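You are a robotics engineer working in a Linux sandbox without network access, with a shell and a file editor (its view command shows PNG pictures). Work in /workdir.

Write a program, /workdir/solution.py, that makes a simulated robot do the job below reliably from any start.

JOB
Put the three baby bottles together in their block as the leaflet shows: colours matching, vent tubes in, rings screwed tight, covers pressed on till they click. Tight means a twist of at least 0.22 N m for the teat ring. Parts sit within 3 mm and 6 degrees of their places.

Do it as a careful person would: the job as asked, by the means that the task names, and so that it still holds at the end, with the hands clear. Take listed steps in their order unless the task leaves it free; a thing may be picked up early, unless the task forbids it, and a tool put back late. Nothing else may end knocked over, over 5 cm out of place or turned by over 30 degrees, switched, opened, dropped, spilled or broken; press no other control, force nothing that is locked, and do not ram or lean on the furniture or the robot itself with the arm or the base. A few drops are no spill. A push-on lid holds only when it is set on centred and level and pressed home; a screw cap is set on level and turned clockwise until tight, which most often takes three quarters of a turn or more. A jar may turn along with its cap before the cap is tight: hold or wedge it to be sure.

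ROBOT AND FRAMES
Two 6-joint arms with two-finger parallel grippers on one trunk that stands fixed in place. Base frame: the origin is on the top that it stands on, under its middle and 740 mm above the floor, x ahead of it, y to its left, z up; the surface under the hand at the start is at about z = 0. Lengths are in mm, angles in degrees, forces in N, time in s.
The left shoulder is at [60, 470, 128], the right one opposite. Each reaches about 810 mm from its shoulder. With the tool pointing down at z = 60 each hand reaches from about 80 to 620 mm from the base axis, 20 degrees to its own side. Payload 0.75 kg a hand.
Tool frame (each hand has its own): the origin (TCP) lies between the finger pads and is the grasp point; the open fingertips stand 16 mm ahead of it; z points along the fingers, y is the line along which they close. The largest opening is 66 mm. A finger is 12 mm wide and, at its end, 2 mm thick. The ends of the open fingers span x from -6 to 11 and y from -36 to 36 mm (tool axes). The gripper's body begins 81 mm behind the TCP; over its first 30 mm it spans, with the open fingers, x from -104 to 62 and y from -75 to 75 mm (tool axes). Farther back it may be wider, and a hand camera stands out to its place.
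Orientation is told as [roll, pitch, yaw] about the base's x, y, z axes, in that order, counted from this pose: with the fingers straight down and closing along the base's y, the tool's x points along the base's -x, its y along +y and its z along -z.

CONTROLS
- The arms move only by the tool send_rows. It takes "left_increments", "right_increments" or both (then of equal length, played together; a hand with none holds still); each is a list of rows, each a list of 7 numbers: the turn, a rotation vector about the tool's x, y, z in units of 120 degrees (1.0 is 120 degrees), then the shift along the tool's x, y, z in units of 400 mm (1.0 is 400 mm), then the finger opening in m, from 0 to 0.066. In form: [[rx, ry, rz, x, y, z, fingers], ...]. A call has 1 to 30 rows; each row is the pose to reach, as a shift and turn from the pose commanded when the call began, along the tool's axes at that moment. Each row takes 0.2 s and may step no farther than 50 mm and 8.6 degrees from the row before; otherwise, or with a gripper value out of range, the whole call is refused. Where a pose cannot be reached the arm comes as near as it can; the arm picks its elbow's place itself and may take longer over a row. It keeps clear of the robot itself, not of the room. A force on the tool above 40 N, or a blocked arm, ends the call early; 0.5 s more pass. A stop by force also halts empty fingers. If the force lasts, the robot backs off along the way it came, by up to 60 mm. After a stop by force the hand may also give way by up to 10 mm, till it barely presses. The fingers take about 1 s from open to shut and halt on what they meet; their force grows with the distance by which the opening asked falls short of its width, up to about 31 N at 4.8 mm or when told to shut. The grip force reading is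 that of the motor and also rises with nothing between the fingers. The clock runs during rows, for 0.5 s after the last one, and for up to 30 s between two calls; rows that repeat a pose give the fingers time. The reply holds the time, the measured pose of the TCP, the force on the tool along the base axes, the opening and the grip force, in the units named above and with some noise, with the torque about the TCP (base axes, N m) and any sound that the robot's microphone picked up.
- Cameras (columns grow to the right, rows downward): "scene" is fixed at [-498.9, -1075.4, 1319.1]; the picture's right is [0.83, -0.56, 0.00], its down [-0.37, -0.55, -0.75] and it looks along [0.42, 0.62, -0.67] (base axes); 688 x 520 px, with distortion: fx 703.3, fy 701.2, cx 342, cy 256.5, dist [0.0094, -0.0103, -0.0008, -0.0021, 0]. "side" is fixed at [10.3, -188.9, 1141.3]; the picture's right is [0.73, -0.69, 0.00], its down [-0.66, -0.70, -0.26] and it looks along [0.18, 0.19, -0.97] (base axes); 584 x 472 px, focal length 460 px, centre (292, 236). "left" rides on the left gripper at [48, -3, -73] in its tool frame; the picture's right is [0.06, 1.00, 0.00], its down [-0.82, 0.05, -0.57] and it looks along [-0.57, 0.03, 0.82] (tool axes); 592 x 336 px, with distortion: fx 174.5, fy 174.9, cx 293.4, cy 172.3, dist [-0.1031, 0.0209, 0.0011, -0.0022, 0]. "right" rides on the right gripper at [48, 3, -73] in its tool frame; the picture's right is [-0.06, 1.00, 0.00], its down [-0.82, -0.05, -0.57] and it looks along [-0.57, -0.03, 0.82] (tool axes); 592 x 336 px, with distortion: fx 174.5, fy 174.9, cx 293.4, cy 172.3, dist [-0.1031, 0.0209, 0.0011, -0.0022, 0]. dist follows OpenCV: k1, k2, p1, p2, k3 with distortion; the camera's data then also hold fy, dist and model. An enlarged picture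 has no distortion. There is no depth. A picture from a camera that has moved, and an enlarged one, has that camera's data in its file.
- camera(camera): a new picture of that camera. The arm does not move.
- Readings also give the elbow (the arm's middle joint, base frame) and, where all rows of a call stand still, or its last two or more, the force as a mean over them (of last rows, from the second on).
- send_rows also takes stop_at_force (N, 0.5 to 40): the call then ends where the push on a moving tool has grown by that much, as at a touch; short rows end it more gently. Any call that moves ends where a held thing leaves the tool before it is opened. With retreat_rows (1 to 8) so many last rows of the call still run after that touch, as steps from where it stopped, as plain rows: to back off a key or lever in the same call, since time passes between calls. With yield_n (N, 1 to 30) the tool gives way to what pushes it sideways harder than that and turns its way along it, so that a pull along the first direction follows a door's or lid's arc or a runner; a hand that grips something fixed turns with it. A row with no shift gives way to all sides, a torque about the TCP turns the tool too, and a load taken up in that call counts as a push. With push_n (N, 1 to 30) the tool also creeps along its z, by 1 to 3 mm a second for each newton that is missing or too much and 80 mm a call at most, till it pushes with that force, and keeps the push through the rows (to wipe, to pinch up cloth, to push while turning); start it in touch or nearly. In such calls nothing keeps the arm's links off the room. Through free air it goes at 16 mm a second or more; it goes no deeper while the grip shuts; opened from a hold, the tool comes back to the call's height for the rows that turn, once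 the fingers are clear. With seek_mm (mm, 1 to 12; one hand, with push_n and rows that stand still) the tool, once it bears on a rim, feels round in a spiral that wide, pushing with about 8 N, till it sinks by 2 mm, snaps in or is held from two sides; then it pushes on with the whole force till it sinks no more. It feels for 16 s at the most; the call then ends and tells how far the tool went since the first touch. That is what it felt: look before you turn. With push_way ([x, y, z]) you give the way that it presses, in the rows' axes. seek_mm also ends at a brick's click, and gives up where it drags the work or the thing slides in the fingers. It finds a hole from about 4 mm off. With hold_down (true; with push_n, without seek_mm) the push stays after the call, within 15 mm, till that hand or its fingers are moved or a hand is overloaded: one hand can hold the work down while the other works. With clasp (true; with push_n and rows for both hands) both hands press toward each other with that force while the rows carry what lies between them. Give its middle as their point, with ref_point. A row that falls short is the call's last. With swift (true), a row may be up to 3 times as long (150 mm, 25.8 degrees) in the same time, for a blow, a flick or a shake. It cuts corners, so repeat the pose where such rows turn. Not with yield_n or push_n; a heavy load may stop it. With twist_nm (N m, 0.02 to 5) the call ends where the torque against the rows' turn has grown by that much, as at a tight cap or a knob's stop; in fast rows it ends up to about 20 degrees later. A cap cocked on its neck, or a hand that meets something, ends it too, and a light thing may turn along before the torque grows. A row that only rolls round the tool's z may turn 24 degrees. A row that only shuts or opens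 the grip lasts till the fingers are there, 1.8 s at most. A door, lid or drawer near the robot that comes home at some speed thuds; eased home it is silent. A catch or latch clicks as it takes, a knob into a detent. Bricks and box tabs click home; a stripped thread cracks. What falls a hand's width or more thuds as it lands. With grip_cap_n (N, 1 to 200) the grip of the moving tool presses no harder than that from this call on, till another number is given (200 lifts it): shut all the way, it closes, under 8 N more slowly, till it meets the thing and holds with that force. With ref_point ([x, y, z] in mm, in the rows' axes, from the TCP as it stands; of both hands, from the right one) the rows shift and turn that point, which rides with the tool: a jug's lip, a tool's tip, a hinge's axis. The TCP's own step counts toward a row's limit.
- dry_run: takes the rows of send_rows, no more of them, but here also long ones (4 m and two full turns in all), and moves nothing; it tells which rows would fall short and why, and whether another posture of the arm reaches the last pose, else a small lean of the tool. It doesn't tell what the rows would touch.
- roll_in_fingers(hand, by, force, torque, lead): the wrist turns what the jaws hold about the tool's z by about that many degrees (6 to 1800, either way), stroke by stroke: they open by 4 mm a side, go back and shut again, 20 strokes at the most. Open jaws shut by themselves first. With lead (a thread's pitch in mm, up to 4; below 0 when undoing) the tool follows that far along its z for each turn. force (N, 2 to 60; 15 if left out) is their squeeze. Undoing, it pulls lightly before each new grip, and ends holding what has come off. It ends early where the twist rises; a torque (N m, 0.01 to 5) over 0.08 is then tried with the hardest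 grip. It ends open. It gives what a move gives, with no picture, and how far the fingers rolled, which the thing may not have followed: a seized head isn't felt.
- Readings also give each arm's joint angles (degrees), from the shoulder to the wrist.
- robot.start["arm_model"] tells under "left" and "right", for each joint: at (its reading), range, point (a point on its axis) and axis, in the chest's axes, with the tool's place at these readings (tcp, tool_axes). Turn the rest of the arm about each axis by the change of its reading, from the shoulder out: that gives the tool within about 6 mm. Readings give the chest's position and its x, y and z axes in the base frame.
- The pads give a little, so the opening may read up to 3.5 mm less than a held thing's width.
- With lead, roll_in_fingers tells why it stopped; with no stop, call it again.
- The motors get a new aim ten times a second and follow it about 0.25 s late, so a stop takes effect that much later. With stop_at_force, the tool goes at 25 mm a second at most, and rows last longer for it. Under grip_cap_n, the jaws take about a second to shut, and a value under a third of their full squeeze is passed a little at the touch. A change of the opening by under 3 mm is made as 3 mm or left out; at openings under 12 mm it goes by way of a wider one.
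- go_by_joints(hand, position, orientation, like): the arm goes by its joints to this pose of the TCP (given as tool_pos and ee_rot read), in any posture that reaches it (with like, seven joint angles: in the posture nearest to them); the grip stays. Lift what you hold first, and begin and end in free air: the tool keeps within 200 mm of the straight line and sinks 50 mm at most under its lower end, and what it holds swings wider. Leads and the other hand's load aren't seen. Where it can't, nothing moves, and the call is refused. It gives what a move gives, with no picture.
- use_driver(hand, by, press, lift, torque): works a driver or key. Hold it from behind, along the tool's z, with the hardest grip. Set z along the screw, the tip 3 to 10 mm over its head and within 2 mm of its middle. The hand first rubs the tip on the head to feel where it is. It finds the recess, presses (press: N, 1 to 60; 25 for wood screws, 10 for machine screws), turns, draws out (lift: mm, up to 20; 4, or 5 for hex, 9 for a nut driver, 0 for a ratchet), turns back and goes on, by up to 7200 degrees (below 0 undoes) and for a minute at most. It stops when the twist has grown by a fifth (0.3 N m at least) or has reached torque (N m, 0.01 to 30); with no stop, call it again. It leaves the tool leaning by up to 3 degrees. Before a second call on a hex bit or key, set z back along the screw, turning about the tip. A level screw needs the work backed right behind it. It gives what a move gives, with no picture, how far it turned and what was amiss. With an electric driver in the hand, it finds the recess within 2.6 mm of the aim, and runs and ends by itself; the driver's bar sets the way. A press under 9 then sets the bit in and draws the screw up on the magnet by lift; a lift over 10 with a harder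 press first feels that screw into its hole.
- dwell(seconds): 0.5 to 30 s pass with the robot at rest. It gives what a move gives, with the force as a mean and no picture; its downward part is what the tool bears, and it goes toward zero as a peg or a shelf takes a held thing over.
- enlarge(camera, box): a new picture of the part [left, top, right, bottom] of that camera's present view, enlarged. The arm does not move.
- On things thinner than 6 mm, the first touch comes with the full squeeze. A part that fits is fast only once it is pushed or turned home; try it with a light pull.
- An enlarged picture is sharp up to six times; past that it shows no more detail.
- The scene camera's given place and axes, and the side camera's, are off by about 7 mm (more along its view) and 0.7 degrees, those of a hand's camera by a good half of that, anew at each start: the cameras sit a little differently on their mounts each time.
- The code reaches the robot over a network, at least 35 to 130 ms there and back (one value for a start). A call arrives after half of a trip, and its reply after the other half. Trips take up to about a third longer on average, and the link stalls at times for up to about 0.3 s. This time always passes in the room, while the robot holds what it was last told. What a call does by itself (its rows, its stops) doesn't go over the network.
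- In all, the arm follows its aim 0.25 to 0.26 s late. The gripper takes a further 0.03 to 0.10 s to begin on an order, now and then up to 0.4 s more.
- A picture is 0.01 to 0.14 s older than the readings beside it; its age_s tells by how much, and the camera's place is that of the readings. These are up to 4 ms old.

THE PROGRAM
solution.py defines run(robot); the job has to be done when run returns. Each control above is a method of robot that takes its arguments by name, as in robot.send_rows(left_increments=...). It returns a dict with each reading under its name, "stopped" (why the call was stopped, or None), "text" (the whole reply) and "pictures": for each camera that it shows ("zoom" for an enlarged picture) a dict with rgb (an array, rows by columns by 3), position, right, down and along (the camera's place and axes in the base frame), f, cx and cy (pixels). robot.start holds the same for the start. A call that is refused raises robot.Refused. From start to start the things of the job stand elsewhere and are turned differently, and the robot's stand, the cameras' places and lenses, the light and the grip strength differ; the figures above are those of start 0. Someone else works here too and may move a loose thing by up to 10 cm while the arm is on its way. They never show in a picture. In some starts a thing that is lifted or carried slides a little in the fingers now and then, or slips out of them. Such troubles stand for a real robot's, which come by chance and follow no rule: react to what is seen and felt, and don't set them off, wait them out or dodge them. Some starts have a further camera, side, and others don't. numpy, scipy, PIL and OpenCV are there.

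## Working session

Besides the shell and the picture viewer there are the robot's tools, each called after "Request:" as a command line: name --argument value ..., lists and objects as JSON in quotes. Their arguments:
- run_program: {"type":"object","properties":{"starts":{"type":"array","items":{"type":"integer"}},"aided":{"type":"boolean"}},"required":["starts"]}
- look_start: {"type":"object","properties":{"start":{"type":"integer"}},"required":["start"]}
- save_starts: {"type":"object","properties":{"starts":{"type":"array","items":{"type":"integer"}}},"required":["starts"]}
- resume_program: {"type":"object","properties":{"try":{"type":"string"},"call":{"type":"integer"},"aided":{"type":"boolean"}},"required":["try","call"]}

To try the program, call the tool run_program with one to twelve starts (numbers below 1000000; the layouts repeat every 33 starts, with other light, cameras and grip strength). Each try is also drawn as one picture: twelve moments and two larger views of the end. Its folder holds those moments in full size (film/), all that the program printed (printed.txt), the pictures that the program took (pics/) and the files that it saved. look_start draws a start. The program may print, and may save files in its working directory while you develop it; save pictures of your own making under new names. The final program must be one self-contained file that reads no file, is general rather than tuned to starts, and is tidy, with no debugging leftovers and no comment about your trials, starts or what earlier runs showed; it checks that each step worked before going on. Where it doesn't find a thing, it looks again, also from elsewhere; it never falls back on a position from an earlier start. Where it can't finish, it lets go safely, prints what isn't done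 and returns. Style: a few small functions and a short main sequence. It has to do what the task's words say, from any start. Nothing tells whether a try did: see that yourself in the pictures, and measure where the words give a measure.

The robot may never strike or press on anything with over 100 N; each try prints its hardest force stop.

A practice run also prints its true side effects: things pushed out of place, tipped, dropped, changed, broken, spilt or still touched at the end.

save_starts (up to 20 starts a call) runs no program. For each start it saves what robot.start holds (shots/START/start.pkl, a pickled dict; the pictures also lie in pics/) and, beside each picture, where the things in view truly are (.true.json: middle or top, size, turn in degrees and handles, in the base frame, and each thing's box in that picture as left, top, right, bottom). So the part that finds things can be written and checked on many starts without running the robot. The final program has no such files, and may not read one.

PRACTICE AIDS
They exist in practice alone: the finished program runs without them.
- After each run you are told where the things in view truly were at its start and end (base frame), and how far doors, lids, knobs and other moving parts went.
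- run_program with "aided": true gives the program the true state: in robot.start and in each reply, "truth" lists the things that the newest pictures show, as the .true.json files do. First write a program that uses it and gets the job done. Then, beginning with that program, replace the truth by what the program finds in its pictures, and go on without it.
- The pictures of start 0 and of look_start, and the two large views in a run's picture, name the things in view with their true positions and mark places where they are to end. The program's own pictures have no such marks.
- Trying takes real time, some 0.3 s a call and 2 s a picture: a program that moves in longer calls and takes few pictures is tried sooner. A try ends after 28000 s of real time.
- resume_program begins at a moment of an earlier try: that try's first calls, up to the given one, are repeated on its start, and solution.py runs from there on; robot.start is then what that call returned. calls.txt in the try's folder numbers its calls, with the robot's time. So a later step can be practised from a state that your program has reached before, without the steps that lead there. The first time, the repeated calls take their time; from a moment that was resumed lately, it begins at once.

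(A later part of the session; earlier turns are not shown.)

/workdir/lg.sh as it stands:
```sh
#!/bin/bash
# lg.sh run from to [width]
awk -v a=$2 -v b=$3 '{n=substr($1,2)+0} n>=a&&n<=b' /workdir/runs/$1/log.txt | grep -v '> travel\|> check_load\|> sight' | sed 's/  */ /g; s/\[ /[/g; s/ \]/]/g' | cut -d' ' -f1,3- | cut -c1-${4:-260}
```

View /workdir/v/a.png

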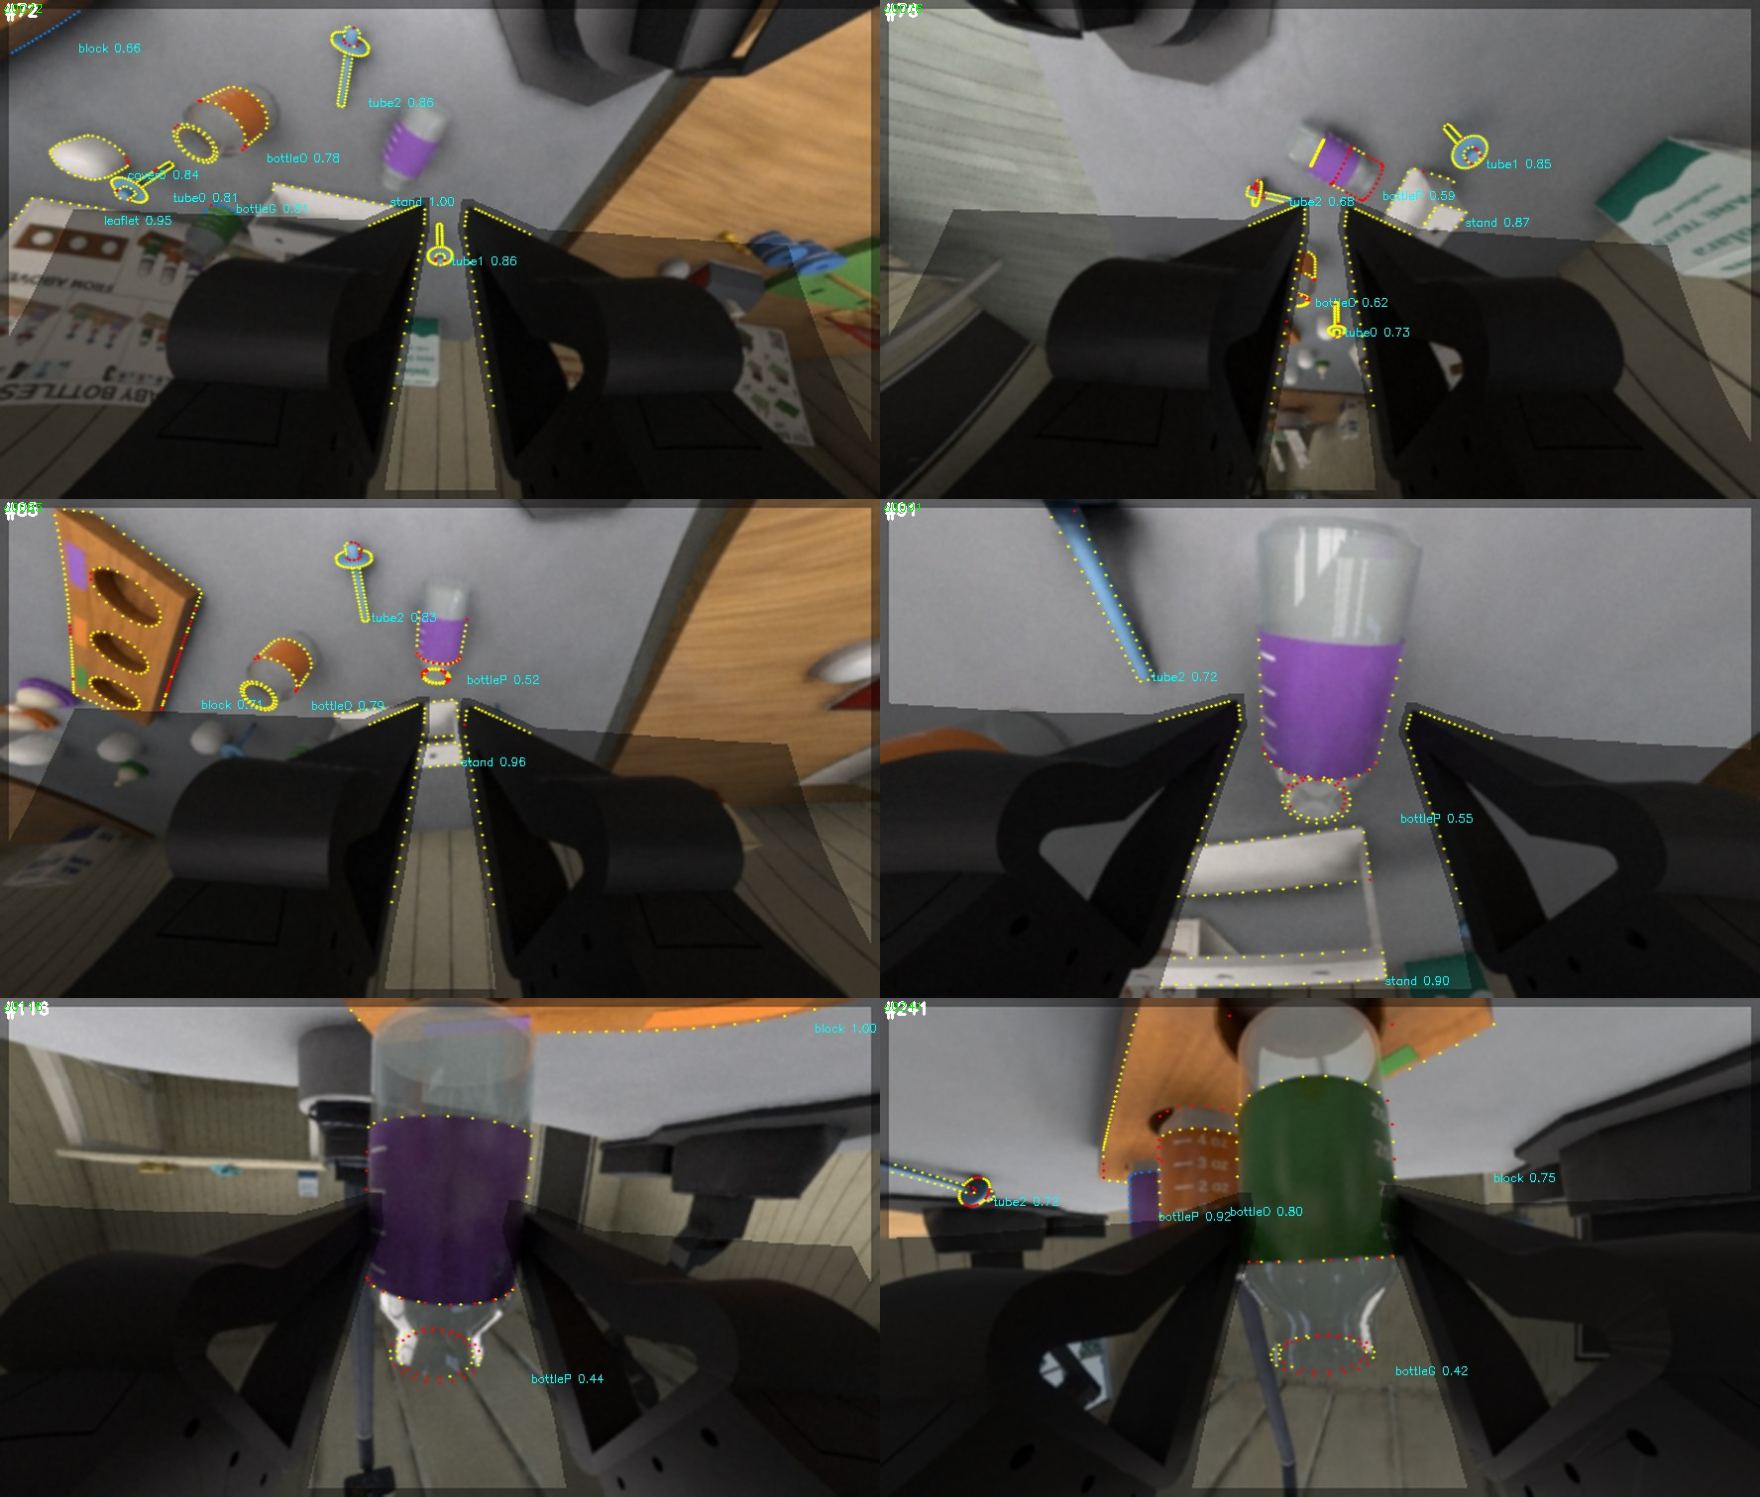

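```bash
cd /workdir; ./lg.sh 058_start71 66 175 200
```

```text
#66 . l25 p[122.7 168. 60.9] F[0 0 -1] Tz0.09 gap48.8 
#67 . l1 p[122.7 167.6 61.1] F[-1 -1 -1] Tz0.10 gap65.8 
#68 . l12 p[75. 167.2 72.9] F[-1 -1 -2] Tz0.06 gap65.8 
#69 . l8 p[74.9 167. 73.1] F[1 2 0] Tz-0.06 gap0.0 
#69 !! TROUBLE the arm stopped: forced drop
#69 > recover 
#69 > lose ringG
#70 . l3 p[74.8 167. 73.1] F[2 2 -2] Tz-0.04 gap0.0 
#70 > let_go left
#71 . l1 p[74.9 167. 73.4] F[2 3 2] Tz-0.05 gap16.1 
#72 . l12 p[17.3 166.1 87.9] F[0 0 -3] Tz-0.07 gap16.1 
#72 > fit_next ring
#72 > inspect [83.6 168.5 0.] 45 270
#73 . l26 p[38.6 202.7 269.7] F[1 -1 -1] Tz0.03 gap16.1 
#74 look l 
#75 look l 
#76 look l 
#76 > inspect [83.6 168.5 0.] -45 270
#77 . l25 p[122. 208. 268.1] F[0 0 0] Tz-0.05 gap16.1 
#78 look l ringG(c0>1) 0.87 v1.0 s2.9 [36.8 300.3 28.3] e[-3 1 2] t116/116
#79 look l 
#80 look l 
#80 > inspect [30.5 294.7 0.] 115 270
#81 . l30 p[-26.7 278.7 267.1] F[-2 -5 4] Tz-0.04 gap16.1 
#82 . l5 p[-27.8 276.2 266.4] F[-1 0 0] Tz0.01 gap16.1 
#83 look l ringG 0.88 v1.0 s2.9 [34.2 300.1 25.] e[-4 1 -4] t121/116
#84 look l ringG 0.69 v1.0 s0.4 [33.8 300. 24.8] e[-4 1 -4] t120/116
#85 look l ringG 0.69 v1.0 s0.5 [33.9 300. 24.2] e[-4 1 -4] t121/116
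#85 > install ringG bottleG
#85 > pick left ringG [25.2 291.1 28.5]t31 [0. 0. 55.]
#85 > reach_for left ringG [25.2 291.1 28.5]t31 66
#86 . l30 p[4.4 273.2 76.] F[-2 -7 -1] Tz-0.12 gap66.0 
#87 . l7 p[4. 268.5 76.2] F[-1 -2 -1] Tz0.01 gap66.0 
#88 look l ringG 0.72 v1.0 s1.5 [33.7 299.9 25.4] e[-4 1 -3] t120/116
#89 . l11 p[17.8 281.8 44.5] F[-2 -2 -1] Tz0.04 gap66.0 
#90 look l ringG 0.79 v1.0 s1.7 [33.1 299.6 27.9] e[-5 0 0] t119/116
#91 . l10 p[25.5 290.3 29.9] F[0 0 -2] Tz-0.01 gap66.0 
#91 home [-7.7 -8. 15.2] -> [-0.1 0.3 0.4]
#92 . l1 p[25.4 290.2 29.9] F[-2 -2 0] Tz0.09 gap47.3 {'grip_cap_n': 200} 
#93 . l12 p[25.2 289.8 85.] F[0 -2 -1] Tz0.02 gap47.3 
#94 look l ringG 0.81 v0.7 s0.6 [8.7 0. 10.6] ax[-57.3 0.2] e[-5 1 1] t118/116
#94 > put left bottleG [0. 0. 105.5]t0 [297.3 449.1 114.6]t89
#95 . l30 p[230. 342.2 213.7] F[1 -1 1] Tz0.09 gap47.3 
#96 . l20 p[299.7 447.5 155.7] F[2 1 -2] Tz0.04 gap47.3 
#97 look l bottleG 0.69 v0.6 s0.9 [295.3 438.8 0.2] e[-4 1 0] t0/0; ringG 0.50 v0.7 s0.3 [8.8 0. 10.7] ax[-57.3 0.1] e[-3 3 0] t0/3
#97 > peek left bottleG [295.3 438.8 105.7]
#98 look l bottleG 0.65 v0.6 s3.1 [293. 440.3 0.2] e[-6 2 0] t0/0; ringG 0.56 v0.7 s1.6 [8.5 0.1 10.7] ax[-57.3 0.6] e[-2 3 0] t1/3
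#99 . l11 p[294.7 448.7 125.9] F[1 1 -2] Tz0.06 gap47.3 
#100 look l bottleG 0.61 v0.8 s2.3 [296.6 438.2 0.4] e[-2 0 0] t0/0; ringG 0.59 v0.5 s2.2 [7.5 -0.1 11.6] ax[-57.3 0.2] e[-3 2 1] t0/2
#101 . l10 p[298.4 446.9 126.3] F[1 2 -3] Tz-0.04 gap47.3 
#101 home [-4.2 1.9 -0.5] -> [-0.6 0.1 -0.1]
#102 . l18 p[298.9 446.6 117.] F[0 -1 1] Tz0.05 gap47.3 
#102 at [-0. -0.2 5.6] lead [0. 0.]
#103 . l16 p[298.6 446.9 112.3] F[1 1 -1] Tz0.02 gap47.3 
#103 at [-0.2 0.2 0.9] lead [0. 0.]
#104 . l15 p[298.7 446.6 112.2] F[-1 0 3] Tz-0.03 gap47.3 
#104 at [-0.1 -0.2 0.8] lead [0. 0.]
#105 look l bottleG 0.63 v0.3 s1.7 [296.7 437.9 0.6] e[-2 5 0] t0/3; -ringG 0.52 v0.4 s1.7 [7.5 -0.1 11.6] ax[-57.3 0.2] e[-3 2 0] t1/3
#105 LOWER ringG [] True
#105 > let_go left bottleG
#106 . l1 p[298.7 446.8 111.4] F[0 -2 2] Tz0.02 gap63.1 
#107 . l12 p[307.6 505.8 112.3] F[2 1 -2] Tz0.04 gap63.1 
#108 look l bottleG 0.59 v0.3 s1.7 [296. 437.1 0.7] e[-2 6 1] t0/0; -ringG 0.48 v0.8 s1.3 [0.2 -0.7 106.] ax[0.3 -0.4] e[-2 7 1] t1/0
#108 !! TROUBLE a ring is not where it was
#108 > recover 
#109 . l3 p[307.6 505.8 112.3] F[0 1 -1] Tz0.01 gap63.1 
#109 > let_go left
#110 . l1 p[307.6 505.8 112.3] F[0 0 -2] Tz0.05 gap66.0 
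#111 . l12 p[316.2 564.9 113.] F[-1 0 -2] Tz0.06 gap66.0 
#111 > fit_next ring
#111 > inspect [295.9 437.9 0.] 45 310
#112 . l30 p[273.5 411.3 243.9] F[1 2 -4] Tz-0.07 gap66.0 
#113 . l19 p[247.2 394.1 309.7] F[1 -1 0] Tz0.02 gap66.0 
#114 look l bottleG 0.68 v0.3 s1.8 [295.7 435.1 0.7] e[-2 4 1] t0/0; ringG 0.83 v1.0 s1.5 [0.1 2.4 104.6] ax[-0.4 0.] e[-3 2 0] t0/0
#115 look l bottleG 0.80 v0.3 s1.2 [295.4 433.7 0.7] e[-3 3 1] t0/0; ringG 0.89 v1.0 s0.6 [0.3 1.7 105.2] ax[-0.4 -0.3] e[-3 1 0] t0/0
#116 look l bottleG 0.79 v0.3 s0.7 [295.3 433.1 0.6] e[-3 2 1] t0/0; ringG 0.89 v1.0 s0.5 [0.4 1.4 105.5] ax[-0.5 -0.3] e[-3 1 1] t1/0
#116 > install ringG bottleG
#116 === step 7 ring real 161
#116 > fit_next ring
#116 > install ringP bottleP
#116 > pick left ringP [75.4 -148.7 21.3]t20 [0. 0. 55.]
#116 > reach_for left ringP [75.4 -148.7 21.3]t20 66
#117 . l30 p[79.5 -131.3 73.3] F[-1 12 0] Tz0.06 gap66.0 
#118 . l4 p[78.7 -130.3 72.2] F[1 -6 -1] Tz-0.03 gap66.0 
#119 look l ringP 0.80 v1.0 s1.3 [75.4 -149.8 -0.1] e[-4 0 -1] t0/0
#120 . l11 p[78.1 -144.6 39.8] F[0 -12 0] Tz0.01 gap66.0 
#121 look l ringP 0.70 v1.0 s0.6 [75.5 -149.6 -0.1] e[-4 0 -1] t0/0
#122 . l10 p[77.7 -149.2 18.9] F[0 3 -1] Tz0.00 gap66.0 
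#122 home [1.3 6.3 19.2] -> [0.7 1.7 -1.7]
#123 . l1 p[77.5 -149.1 19.2] F[-1 3 0] Tz0.01 gap48.4 {'grip_cap_n': 200} 
#124 . l12 p[77.3 -149.2 72.7] F[-1 -6 -1] Tz-0.01 gap48.4 
#125 look l ringP 0.77 v0.8 s0.5 [4.6 0. 19.8] ax[-18.9 -0.] e[-4 0 0] t0/0
#125 > put left bottleP [0. 0. 105.5]t0 [203.2 534.3 125.7]t19
#125 FORCED TOPPLE ringP 65
#126 . l23 p[79.5 -150.2 60.9] F[2 -7 -2] Tz-0.03 gap48.4 
#127 . l1 p[79.3 -150.3 61.3] F[0 -3 0] Tz-0.01 gap66.0 
#128 . l12 p[122.2 -133. 81.5] F[-4 8 0] Tz0.00 gap66.0 
#129 . l8 p[121.9 -133.2 82.1] F[-4 8 -1] Tz-0.10 gap0.0 
#129 !! TROUBLE the arm stopped: forced drop
#129 > recover 
#129 > lose ringP
#130 . l3 p[121.9 -133.4 82.2] F[0 0 -1] Tz0.00 gap0.0 
#130 > let_go left
#131 . l1 p[121.9 -133.5 82.3] F[2 -4 0] Tz-0.11 gap16.1 
#132 . l12 p[173.5 -113.9 106.] F[1 -1 -1] Tz0.04 gap16.1 
#132 > fit_next ring
#132 > inspect [108.8 -131.7 0.] 45 270
#132 > park left
#133 . l30 p[272.7 468.7 317.1] F[4 1 4] Tz-0.09 gap16.1 
#134 . l3 p[273.9 468.8 315.9] F[-3 0 -4] Tz0.03 gap16.1 
#135 . r30 p[143.2 -172.5 267.4] F[1 6 4] Tz-0.06 gap66.0 
#136 . r1 p[143.7 -172.9 267.2] F[0 -2 -3] Tz0.01 gap66.0 
#137 look r ringP(c0>1) 0.70 v1.0 s0.9 [55.2 -147.9 0.7] e[-5 0 0] t4/0
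#138 look r 
#139 look r 
#139 > inspect [54.9 -148.8 0.] -45 270
#140 . r24 p[10.1 -183.1 268.6] F[1 -1 -1] Tz-0.03 gap66.0 
#141 look r ringP 0.78 v1.0 s1.5 [54.2 -148.3 1.7] e[-4 0 1] t0/0
#142 look r ringP 0.84 v1.0 s0.8 [54.1 -148.3 1.8] e[-4 0 1] t0/0
#143 look r ringP 0.84 v1.0 s0.5 [54.1 -148.3 1.9] e[-4 0 1] t0/0
#143 > install ringP bottleP
#143 > pick left ringP [54.5 -147.3 23.4]t20 [0. 0. 55.]
#143 > reach_for left ringP [54.5 -147.3 23.4]t20 66
#143 > park right
#144 . r26 p[273.5 -470.2 319.4] F[1 0 1] Tz-0.02 gap66.0 
#145 . l30 p[62.7 -133.8 151.3] F[0 -1 4] Tz0.06 gap65.8 
#146 . l11 p[62.9 -131.2 76.] F[0 -13 -1] Tz0.05 gap65.8 
#147 look l -ringP(c2>1) 0.04 v1.0 s2.2 [54.1 -148.3 1.9] e[64 9 1] t0/0
#147 !! TROUBLE a ring is not where it was
#147 > recover 
#148 . l3 p[62.9 -131.6 76.2] F[1 -8 0] Tz0.02 gap65.8 
#148 > let_go left
#149 . l1 p[62.9 -131.5 76.2] F[0 -9 0] Tz0.05 gap65.8 
#150 . l12 p[70.5 -111.9 132.1] F[0 1 -2] Tz-0.01 gap65.8 
#150 > fit_next ring
#150 > inspect [54.1 -148.2 0.] 45 270
#150 > park left
#151 . l30 p[276.4 468.2 319.3] F[4 0 4] Tz-0.11 gap65.8 
#152 . l9 p[275.6 469.1 318.2] F[2 1 2] Tz0.04 gap65.8 
#153 . r30 p[94.2 -182.9 268.3] F[-1 6 3] Tz-0.05 gap66.0 
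#154 . r3 p[94. -182.2 267.9] F[1 2 2] Tz0.07 gap66.0 
#155 > lose ringP
#155 look r 
#156 look r 
#157 look r 
#157 > inspect [-12.1 -157.8 0.] -45 270
#158 . r24 p[-47.9 -200.3 267.3] F[0 1 1] Tz0.05 gap66.0 
#159 look r ringP 0.74 v1.0 s1.4 [-13.6 -156.9 1.3] e[-4 0 1] t1/0
#160 look r ringP 0.81 v1.0 s0.8 [-13.6 -156.8 1.7] e[-4 0 1] t0/0
#161 look r ringP 0.80 v1.0 s0.6 [-13.6 -156.9 1.9] e[-4 0 1] t0/0
#161 > install ringP bottleP
#161 > pick left ringP [-11.1 -155.4 23.4]t30 [0. 0. 55.]
#161 > reach_for left ringP [-11.1 -155.4 23.4]t30 66
#161 > park right
#162 . r27 p[273.3 -470.1 318.6] F[2 0 2] Tz-0.03 gap66.0 
#163 . l30 p[15. -142.9 171.4] F[-2 13 -1] Tz0.05 gap65.8 
#164 . l12 p[16.8 -144.9 74.4] F[0 -9 0] Tz0.03 gap65.8 
#165 look l ringP 0.84 v1.0 s1.0 [-13.3 -156.7 1.2] e[-3 0 1] t0/0
#166 . l11 p[2.3 -153.3 36.3] F[1 -15 -1] Tz-0.03 gap65.8 
#167 look l ringP 0.81 v1.0 s0.6 [-13.2 -156.8 1.] e[-3 0 1] t0/0
#168 . l10 p[-7.6 -157.2 20.] F[1 -2 -1] Tz-0.04 gap65.8 
#168 home [10.2 4.9 16.4] -> [0.2 1. 0.1]
#169 . l1 p[-7.6 -157.2 20.3] F[0 0 0] Tz-0.05 gap48.6 {'grip_cap_n': 200} 
#170 . l12 p[-7.8 -157.5 74.] F[0 -6 -1] Tz0.04 gap48.6 
#171 look l ringP 0.71 v0.8 s1.0 [7.9 -0. 21.6] ax[-27.8 -0.1] e[-4 0 0] t1/0
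#171 > put left bottleP [0. 0. 105.5]t0 [202. 536.4 128.2]t29
#172 . l30 p[440.1 392.1 322.2] F[8 1 4] Tz0.04 gap48.6 
#173 . l29 p[203.7 539.2 172.7] F[1 0 -1] Tz0.09 gap48.6 
#174 look l bottleP 0.82 v0.7 s0.5 [205.2 534.7 -0.] e[-3 1 0] t0/0; ringP 0.71 v0.8 s0.7 [7.7 -0. 21.5] ax[-27.5 0.2] e[-4 1 1] t0/1
#174 > peek left bottleP [205.2 534.7 105.5]
#175 . l11 p[228.5 564.5 173.8] F[0 1 -1] Tz-0.01 gap48.6 
```

```bash
cd /workdir; ./lg.sh 058_start71 196 246 200 | grep -v " \. [lr]"; echo; ./lg.sh 058_start72 70 231 170 | grep  "pick\|put\|TROUBLE\|LOWER\| at \|c0>1\|lose"
```

```text
#199 !! TROUBLE the arm stopped: forced drop
#199 > recover 
#199 > lose ringO
#200 > let_go left
#202 > fit_next ring
#202 > inspect [252.5 -157.2 0.] 45 270
#205 look l 
#206 look l 
#207 look l 
#207 > inspect [252.5 -157.2 0.] -45 270
#209 look l 
#210 look l 
#211 look l 
#211 > inspect [230. 60. 0.] 0
#213 look l -block 0.48 v0.7 s4.7 [271. 90.4 -0.6] e[-3 -25 -1] t0/0; tube1 0.77 v1.0 s0.5 [182. 165.1 5.] e[-3 0 0] t80/78; ringO(c0>1) 0.74 v1.0 s2.3 [158.4 26.1 27.9] e[-4 -1 1] t116/116
#214 look l -block(c3>2) 0.40 v0.6 s4.0 [271. 90.4 -0.6] e[-3 -25 -1] t0/0; tube1 0.83 v1.0 s0.9 [182.2 164.6 5.] e[-3 0 0] t80/78
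#215 look l -block(c2>1) 0.46 v0.8 s4.3 [271. 90.4 -0.6] e[-3 -25 -1] t0/0; tube1 0.87 v0.4 s0.3 [182.2 164.8 4.9] e[-3 0 0] t80/78
#215 > inspect [270.8 90.4 0.] 115 270
#217 > lose block
#217 look l block 0.92 v0.8 s1.7 [270.6 115.5 -0.1] e[-3 0 0] t0/0
#218 look l block 0.91 v0.7 s2.3 [270.7 115.3 -0.2] e[-3 0 0] t0/0
#219 look l block 0.92 v0.6 s2.0 [270.7 115.2 -0.2] e[-3 0 0] t0/0
#219 > inspect [270.7 115.2 0.] 25 270
#221 look l block 0.93 v0.8 s1.3 [270.7 115.2 -0.3] e[-3 0 0] t0/0; tube1 0.85 v0.4 s0.2 [182.1 165.2 5.1] e[-3 0 1] t80/78
#222 look l block 0.93 v0.6 s1.8 [270.7 115.3 -0.3] e[-3 0 0] t0/0; tube1 0.82 v0.7 s0.8 [182.1 165.2 5.1] e[-3 0 1] t80/78
#223 look l block 0.91 v0.7 s2.1 [270.7 115.4 -0.3] e[-3 0 0] t0/0; tube1 0.86 v0.3 s0.1 [182. 165.3 5.2] e[-3 1 1] t79/78
#223 > install ringO bottleO
#223 > pick left ringO [167.3 18.6 33.9]t26 [0. 0. 55.]
#223 > reach_for left ringO [167.3 18.6 33.9]t26 66
#225 look l ringO 0.83 v1.0 s1.5 [157.8 25.9 28.] e[-3 0 2] t116/116
#227 look l ringO 0.91 v1.0 s0.8 [157.7 25.7 27.7] e[-3 0 1] t115/116
#228 home [8.8 -5.7 18.6] -> [-0.3 0.1 -1.2]
#231 look l ringO 0.96 v0.7 s0.6 [7.4 -0. 9.2] ax[-57.3 -0.] e[-3 1 0] t116/116
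#231 > put left bottleO [0. 0. 105.5]t0 [201.3 312.6 112.7]t90
#234 look l bottleO 0.63 v0.6 s1.0 [209.3 317.5 0.] e[-4 0 0] t0/0; ringO 0.65 v0.7 s1.6 [6.1 0. 9.5] ax[-57.3 -0.2] e[-3 -1 1] t0/0
#234 > peek left bottleO [209.3 317.4 105.5]
#235 look l bottleO 0.67 v0.6 s1.1 [209.2 317.6 0.] e[-4 1 0] t0/0; ringO 0.66 v0.7 s1.2 [5.5 0.1 9.9] ax[-57.3 -0.3] e[-3 0 1] t0/0
#237 look l bottleO 0.56 v0.7 s2.1 [209.5 318.2 0.] e[-3 1 0] t0/0; -ringO 0.61 v0.4 s0.3 [5.5 0.1 10.] ax[-57.3 -0.3] e[-3 0 1] t0/1
#237 home [-0.4 0.1 -0.2] -> [-0.4 0.1 -0.2]
#238 at [0.1 -0.2 5.4] lead [0. 0.]
#239 at [-0.3 -0.5 1.] lead [0. 0.]
#240 at [-0.3 0.3 0.7] lead [0. 0.]
#241 look l bottleO 0.62 v0.3 s1.8 [209.5 318.6 0.2] e[-3 1 0] t0/0; -ringO 0.63 v0.4 s0.5 [5.5 0.1 9.9] ax[-57.3 -0.3] e[-4 0 0] t1/0
#241 LOWER ringO [] True
#241 > let_go left bottleO
#244 look l bottleO 0.59 v0.4 s1.4 [209.4 318.7 0.2] e[-4 0 0] t0/0; ringO 0.60 v0.8 s2.2 [0.5 1.3 104.3] ax[-0.2 -1.5] e[-4 0 -1] t2/0
#244 === step 9 cover real 347
#244 > withdraw 
#244 > park left

#70 > put right ringG [0. 0. 11.]t0 [284.3 -580.6 40.3]t2
#74 !! TROUBLE the arm stopped: forced drop
#74 > lose cover0
#79 look r cover0(c0>1) 0.98 v1.0 s2.6 [450.7 -445.7 24.8] e[-8 -3 0] t89/90
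#85 > pick right cover0 [427.2 -461.5 32.5]t32 [0. 0. 55.]
#94 > put right ringG [0. 0. 11.]t0 [288.9 -577.1 37.6]t58
#103 at [-0.3 0. 1.4] lead [0. 0.]
#104 at [-0.4 -0.6 1.1] lead [0. 0.]
#105 LOWER cover0 [] True
#108 > pick right cover2 [182.9 -283.6 29.9]t0 [0. 0. 55.]
#117 > put right ringP [0. 0. 11.]t0 [256.9 -150.2 40.9]t2
#121 !! TROUBLE the arm stopped: forced drop
#121 > lose cover2
#127 look r cover2(c0>1) 0.98 v1.0 s2.3 [269.8 -305.8 24.8] e[-7 -3 0] t91/90
#133 > pick right cover2 [240. -303.4 31.1]t41 [0. 0. 55.]
#142 > put right ringP [0. 0. 11.]t0 [260. -150.4 41.]t48
#151 at [0.4 -0.1 3.4] lead [0. 0.]
#152 at [0.7 0.7 2.8] lead [0. 0.]
#153 LOWER cover2 [] True
#156 > pick right cover1 [196. -532.9 29.9]t0 [0. 0. 55.]
#165 > put right ringO [0. 0. 11.]t0 [311.4 -294.9 40.7]t1
#169 !! TROUBLE the arm stopped: forced drop
#169 > lose cover1
#188 look l stand 0.98 v0.9 s1.1 [303. 227.7 0.4] e[-2 -2 0] t0/0; cover1(c0>1) 0.68 v0.8 s1.0 [651.1 467.9 49.4] e[389 615 -12] t178/0
#192 > lose cover1
#200 look l cover1(c0>1) 0.94 v1.0 s1.4 [254.5 -301.4 26.] e[-7 -2 1] t89/90
#207 > pick right cover1 [274.1 -325.8 30.8]t48 [0. 0. 55.]
#215 > put right ringO [0. 0. 11.]t0 [311.2 -290.1 40.1]t48
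#224 at [0.5 0.1 2.3] lead [0. 0.]
#225 at [0.5 -1.6 1.7] lead [0. 0.]
#226 LOWER cover1 [] True
```

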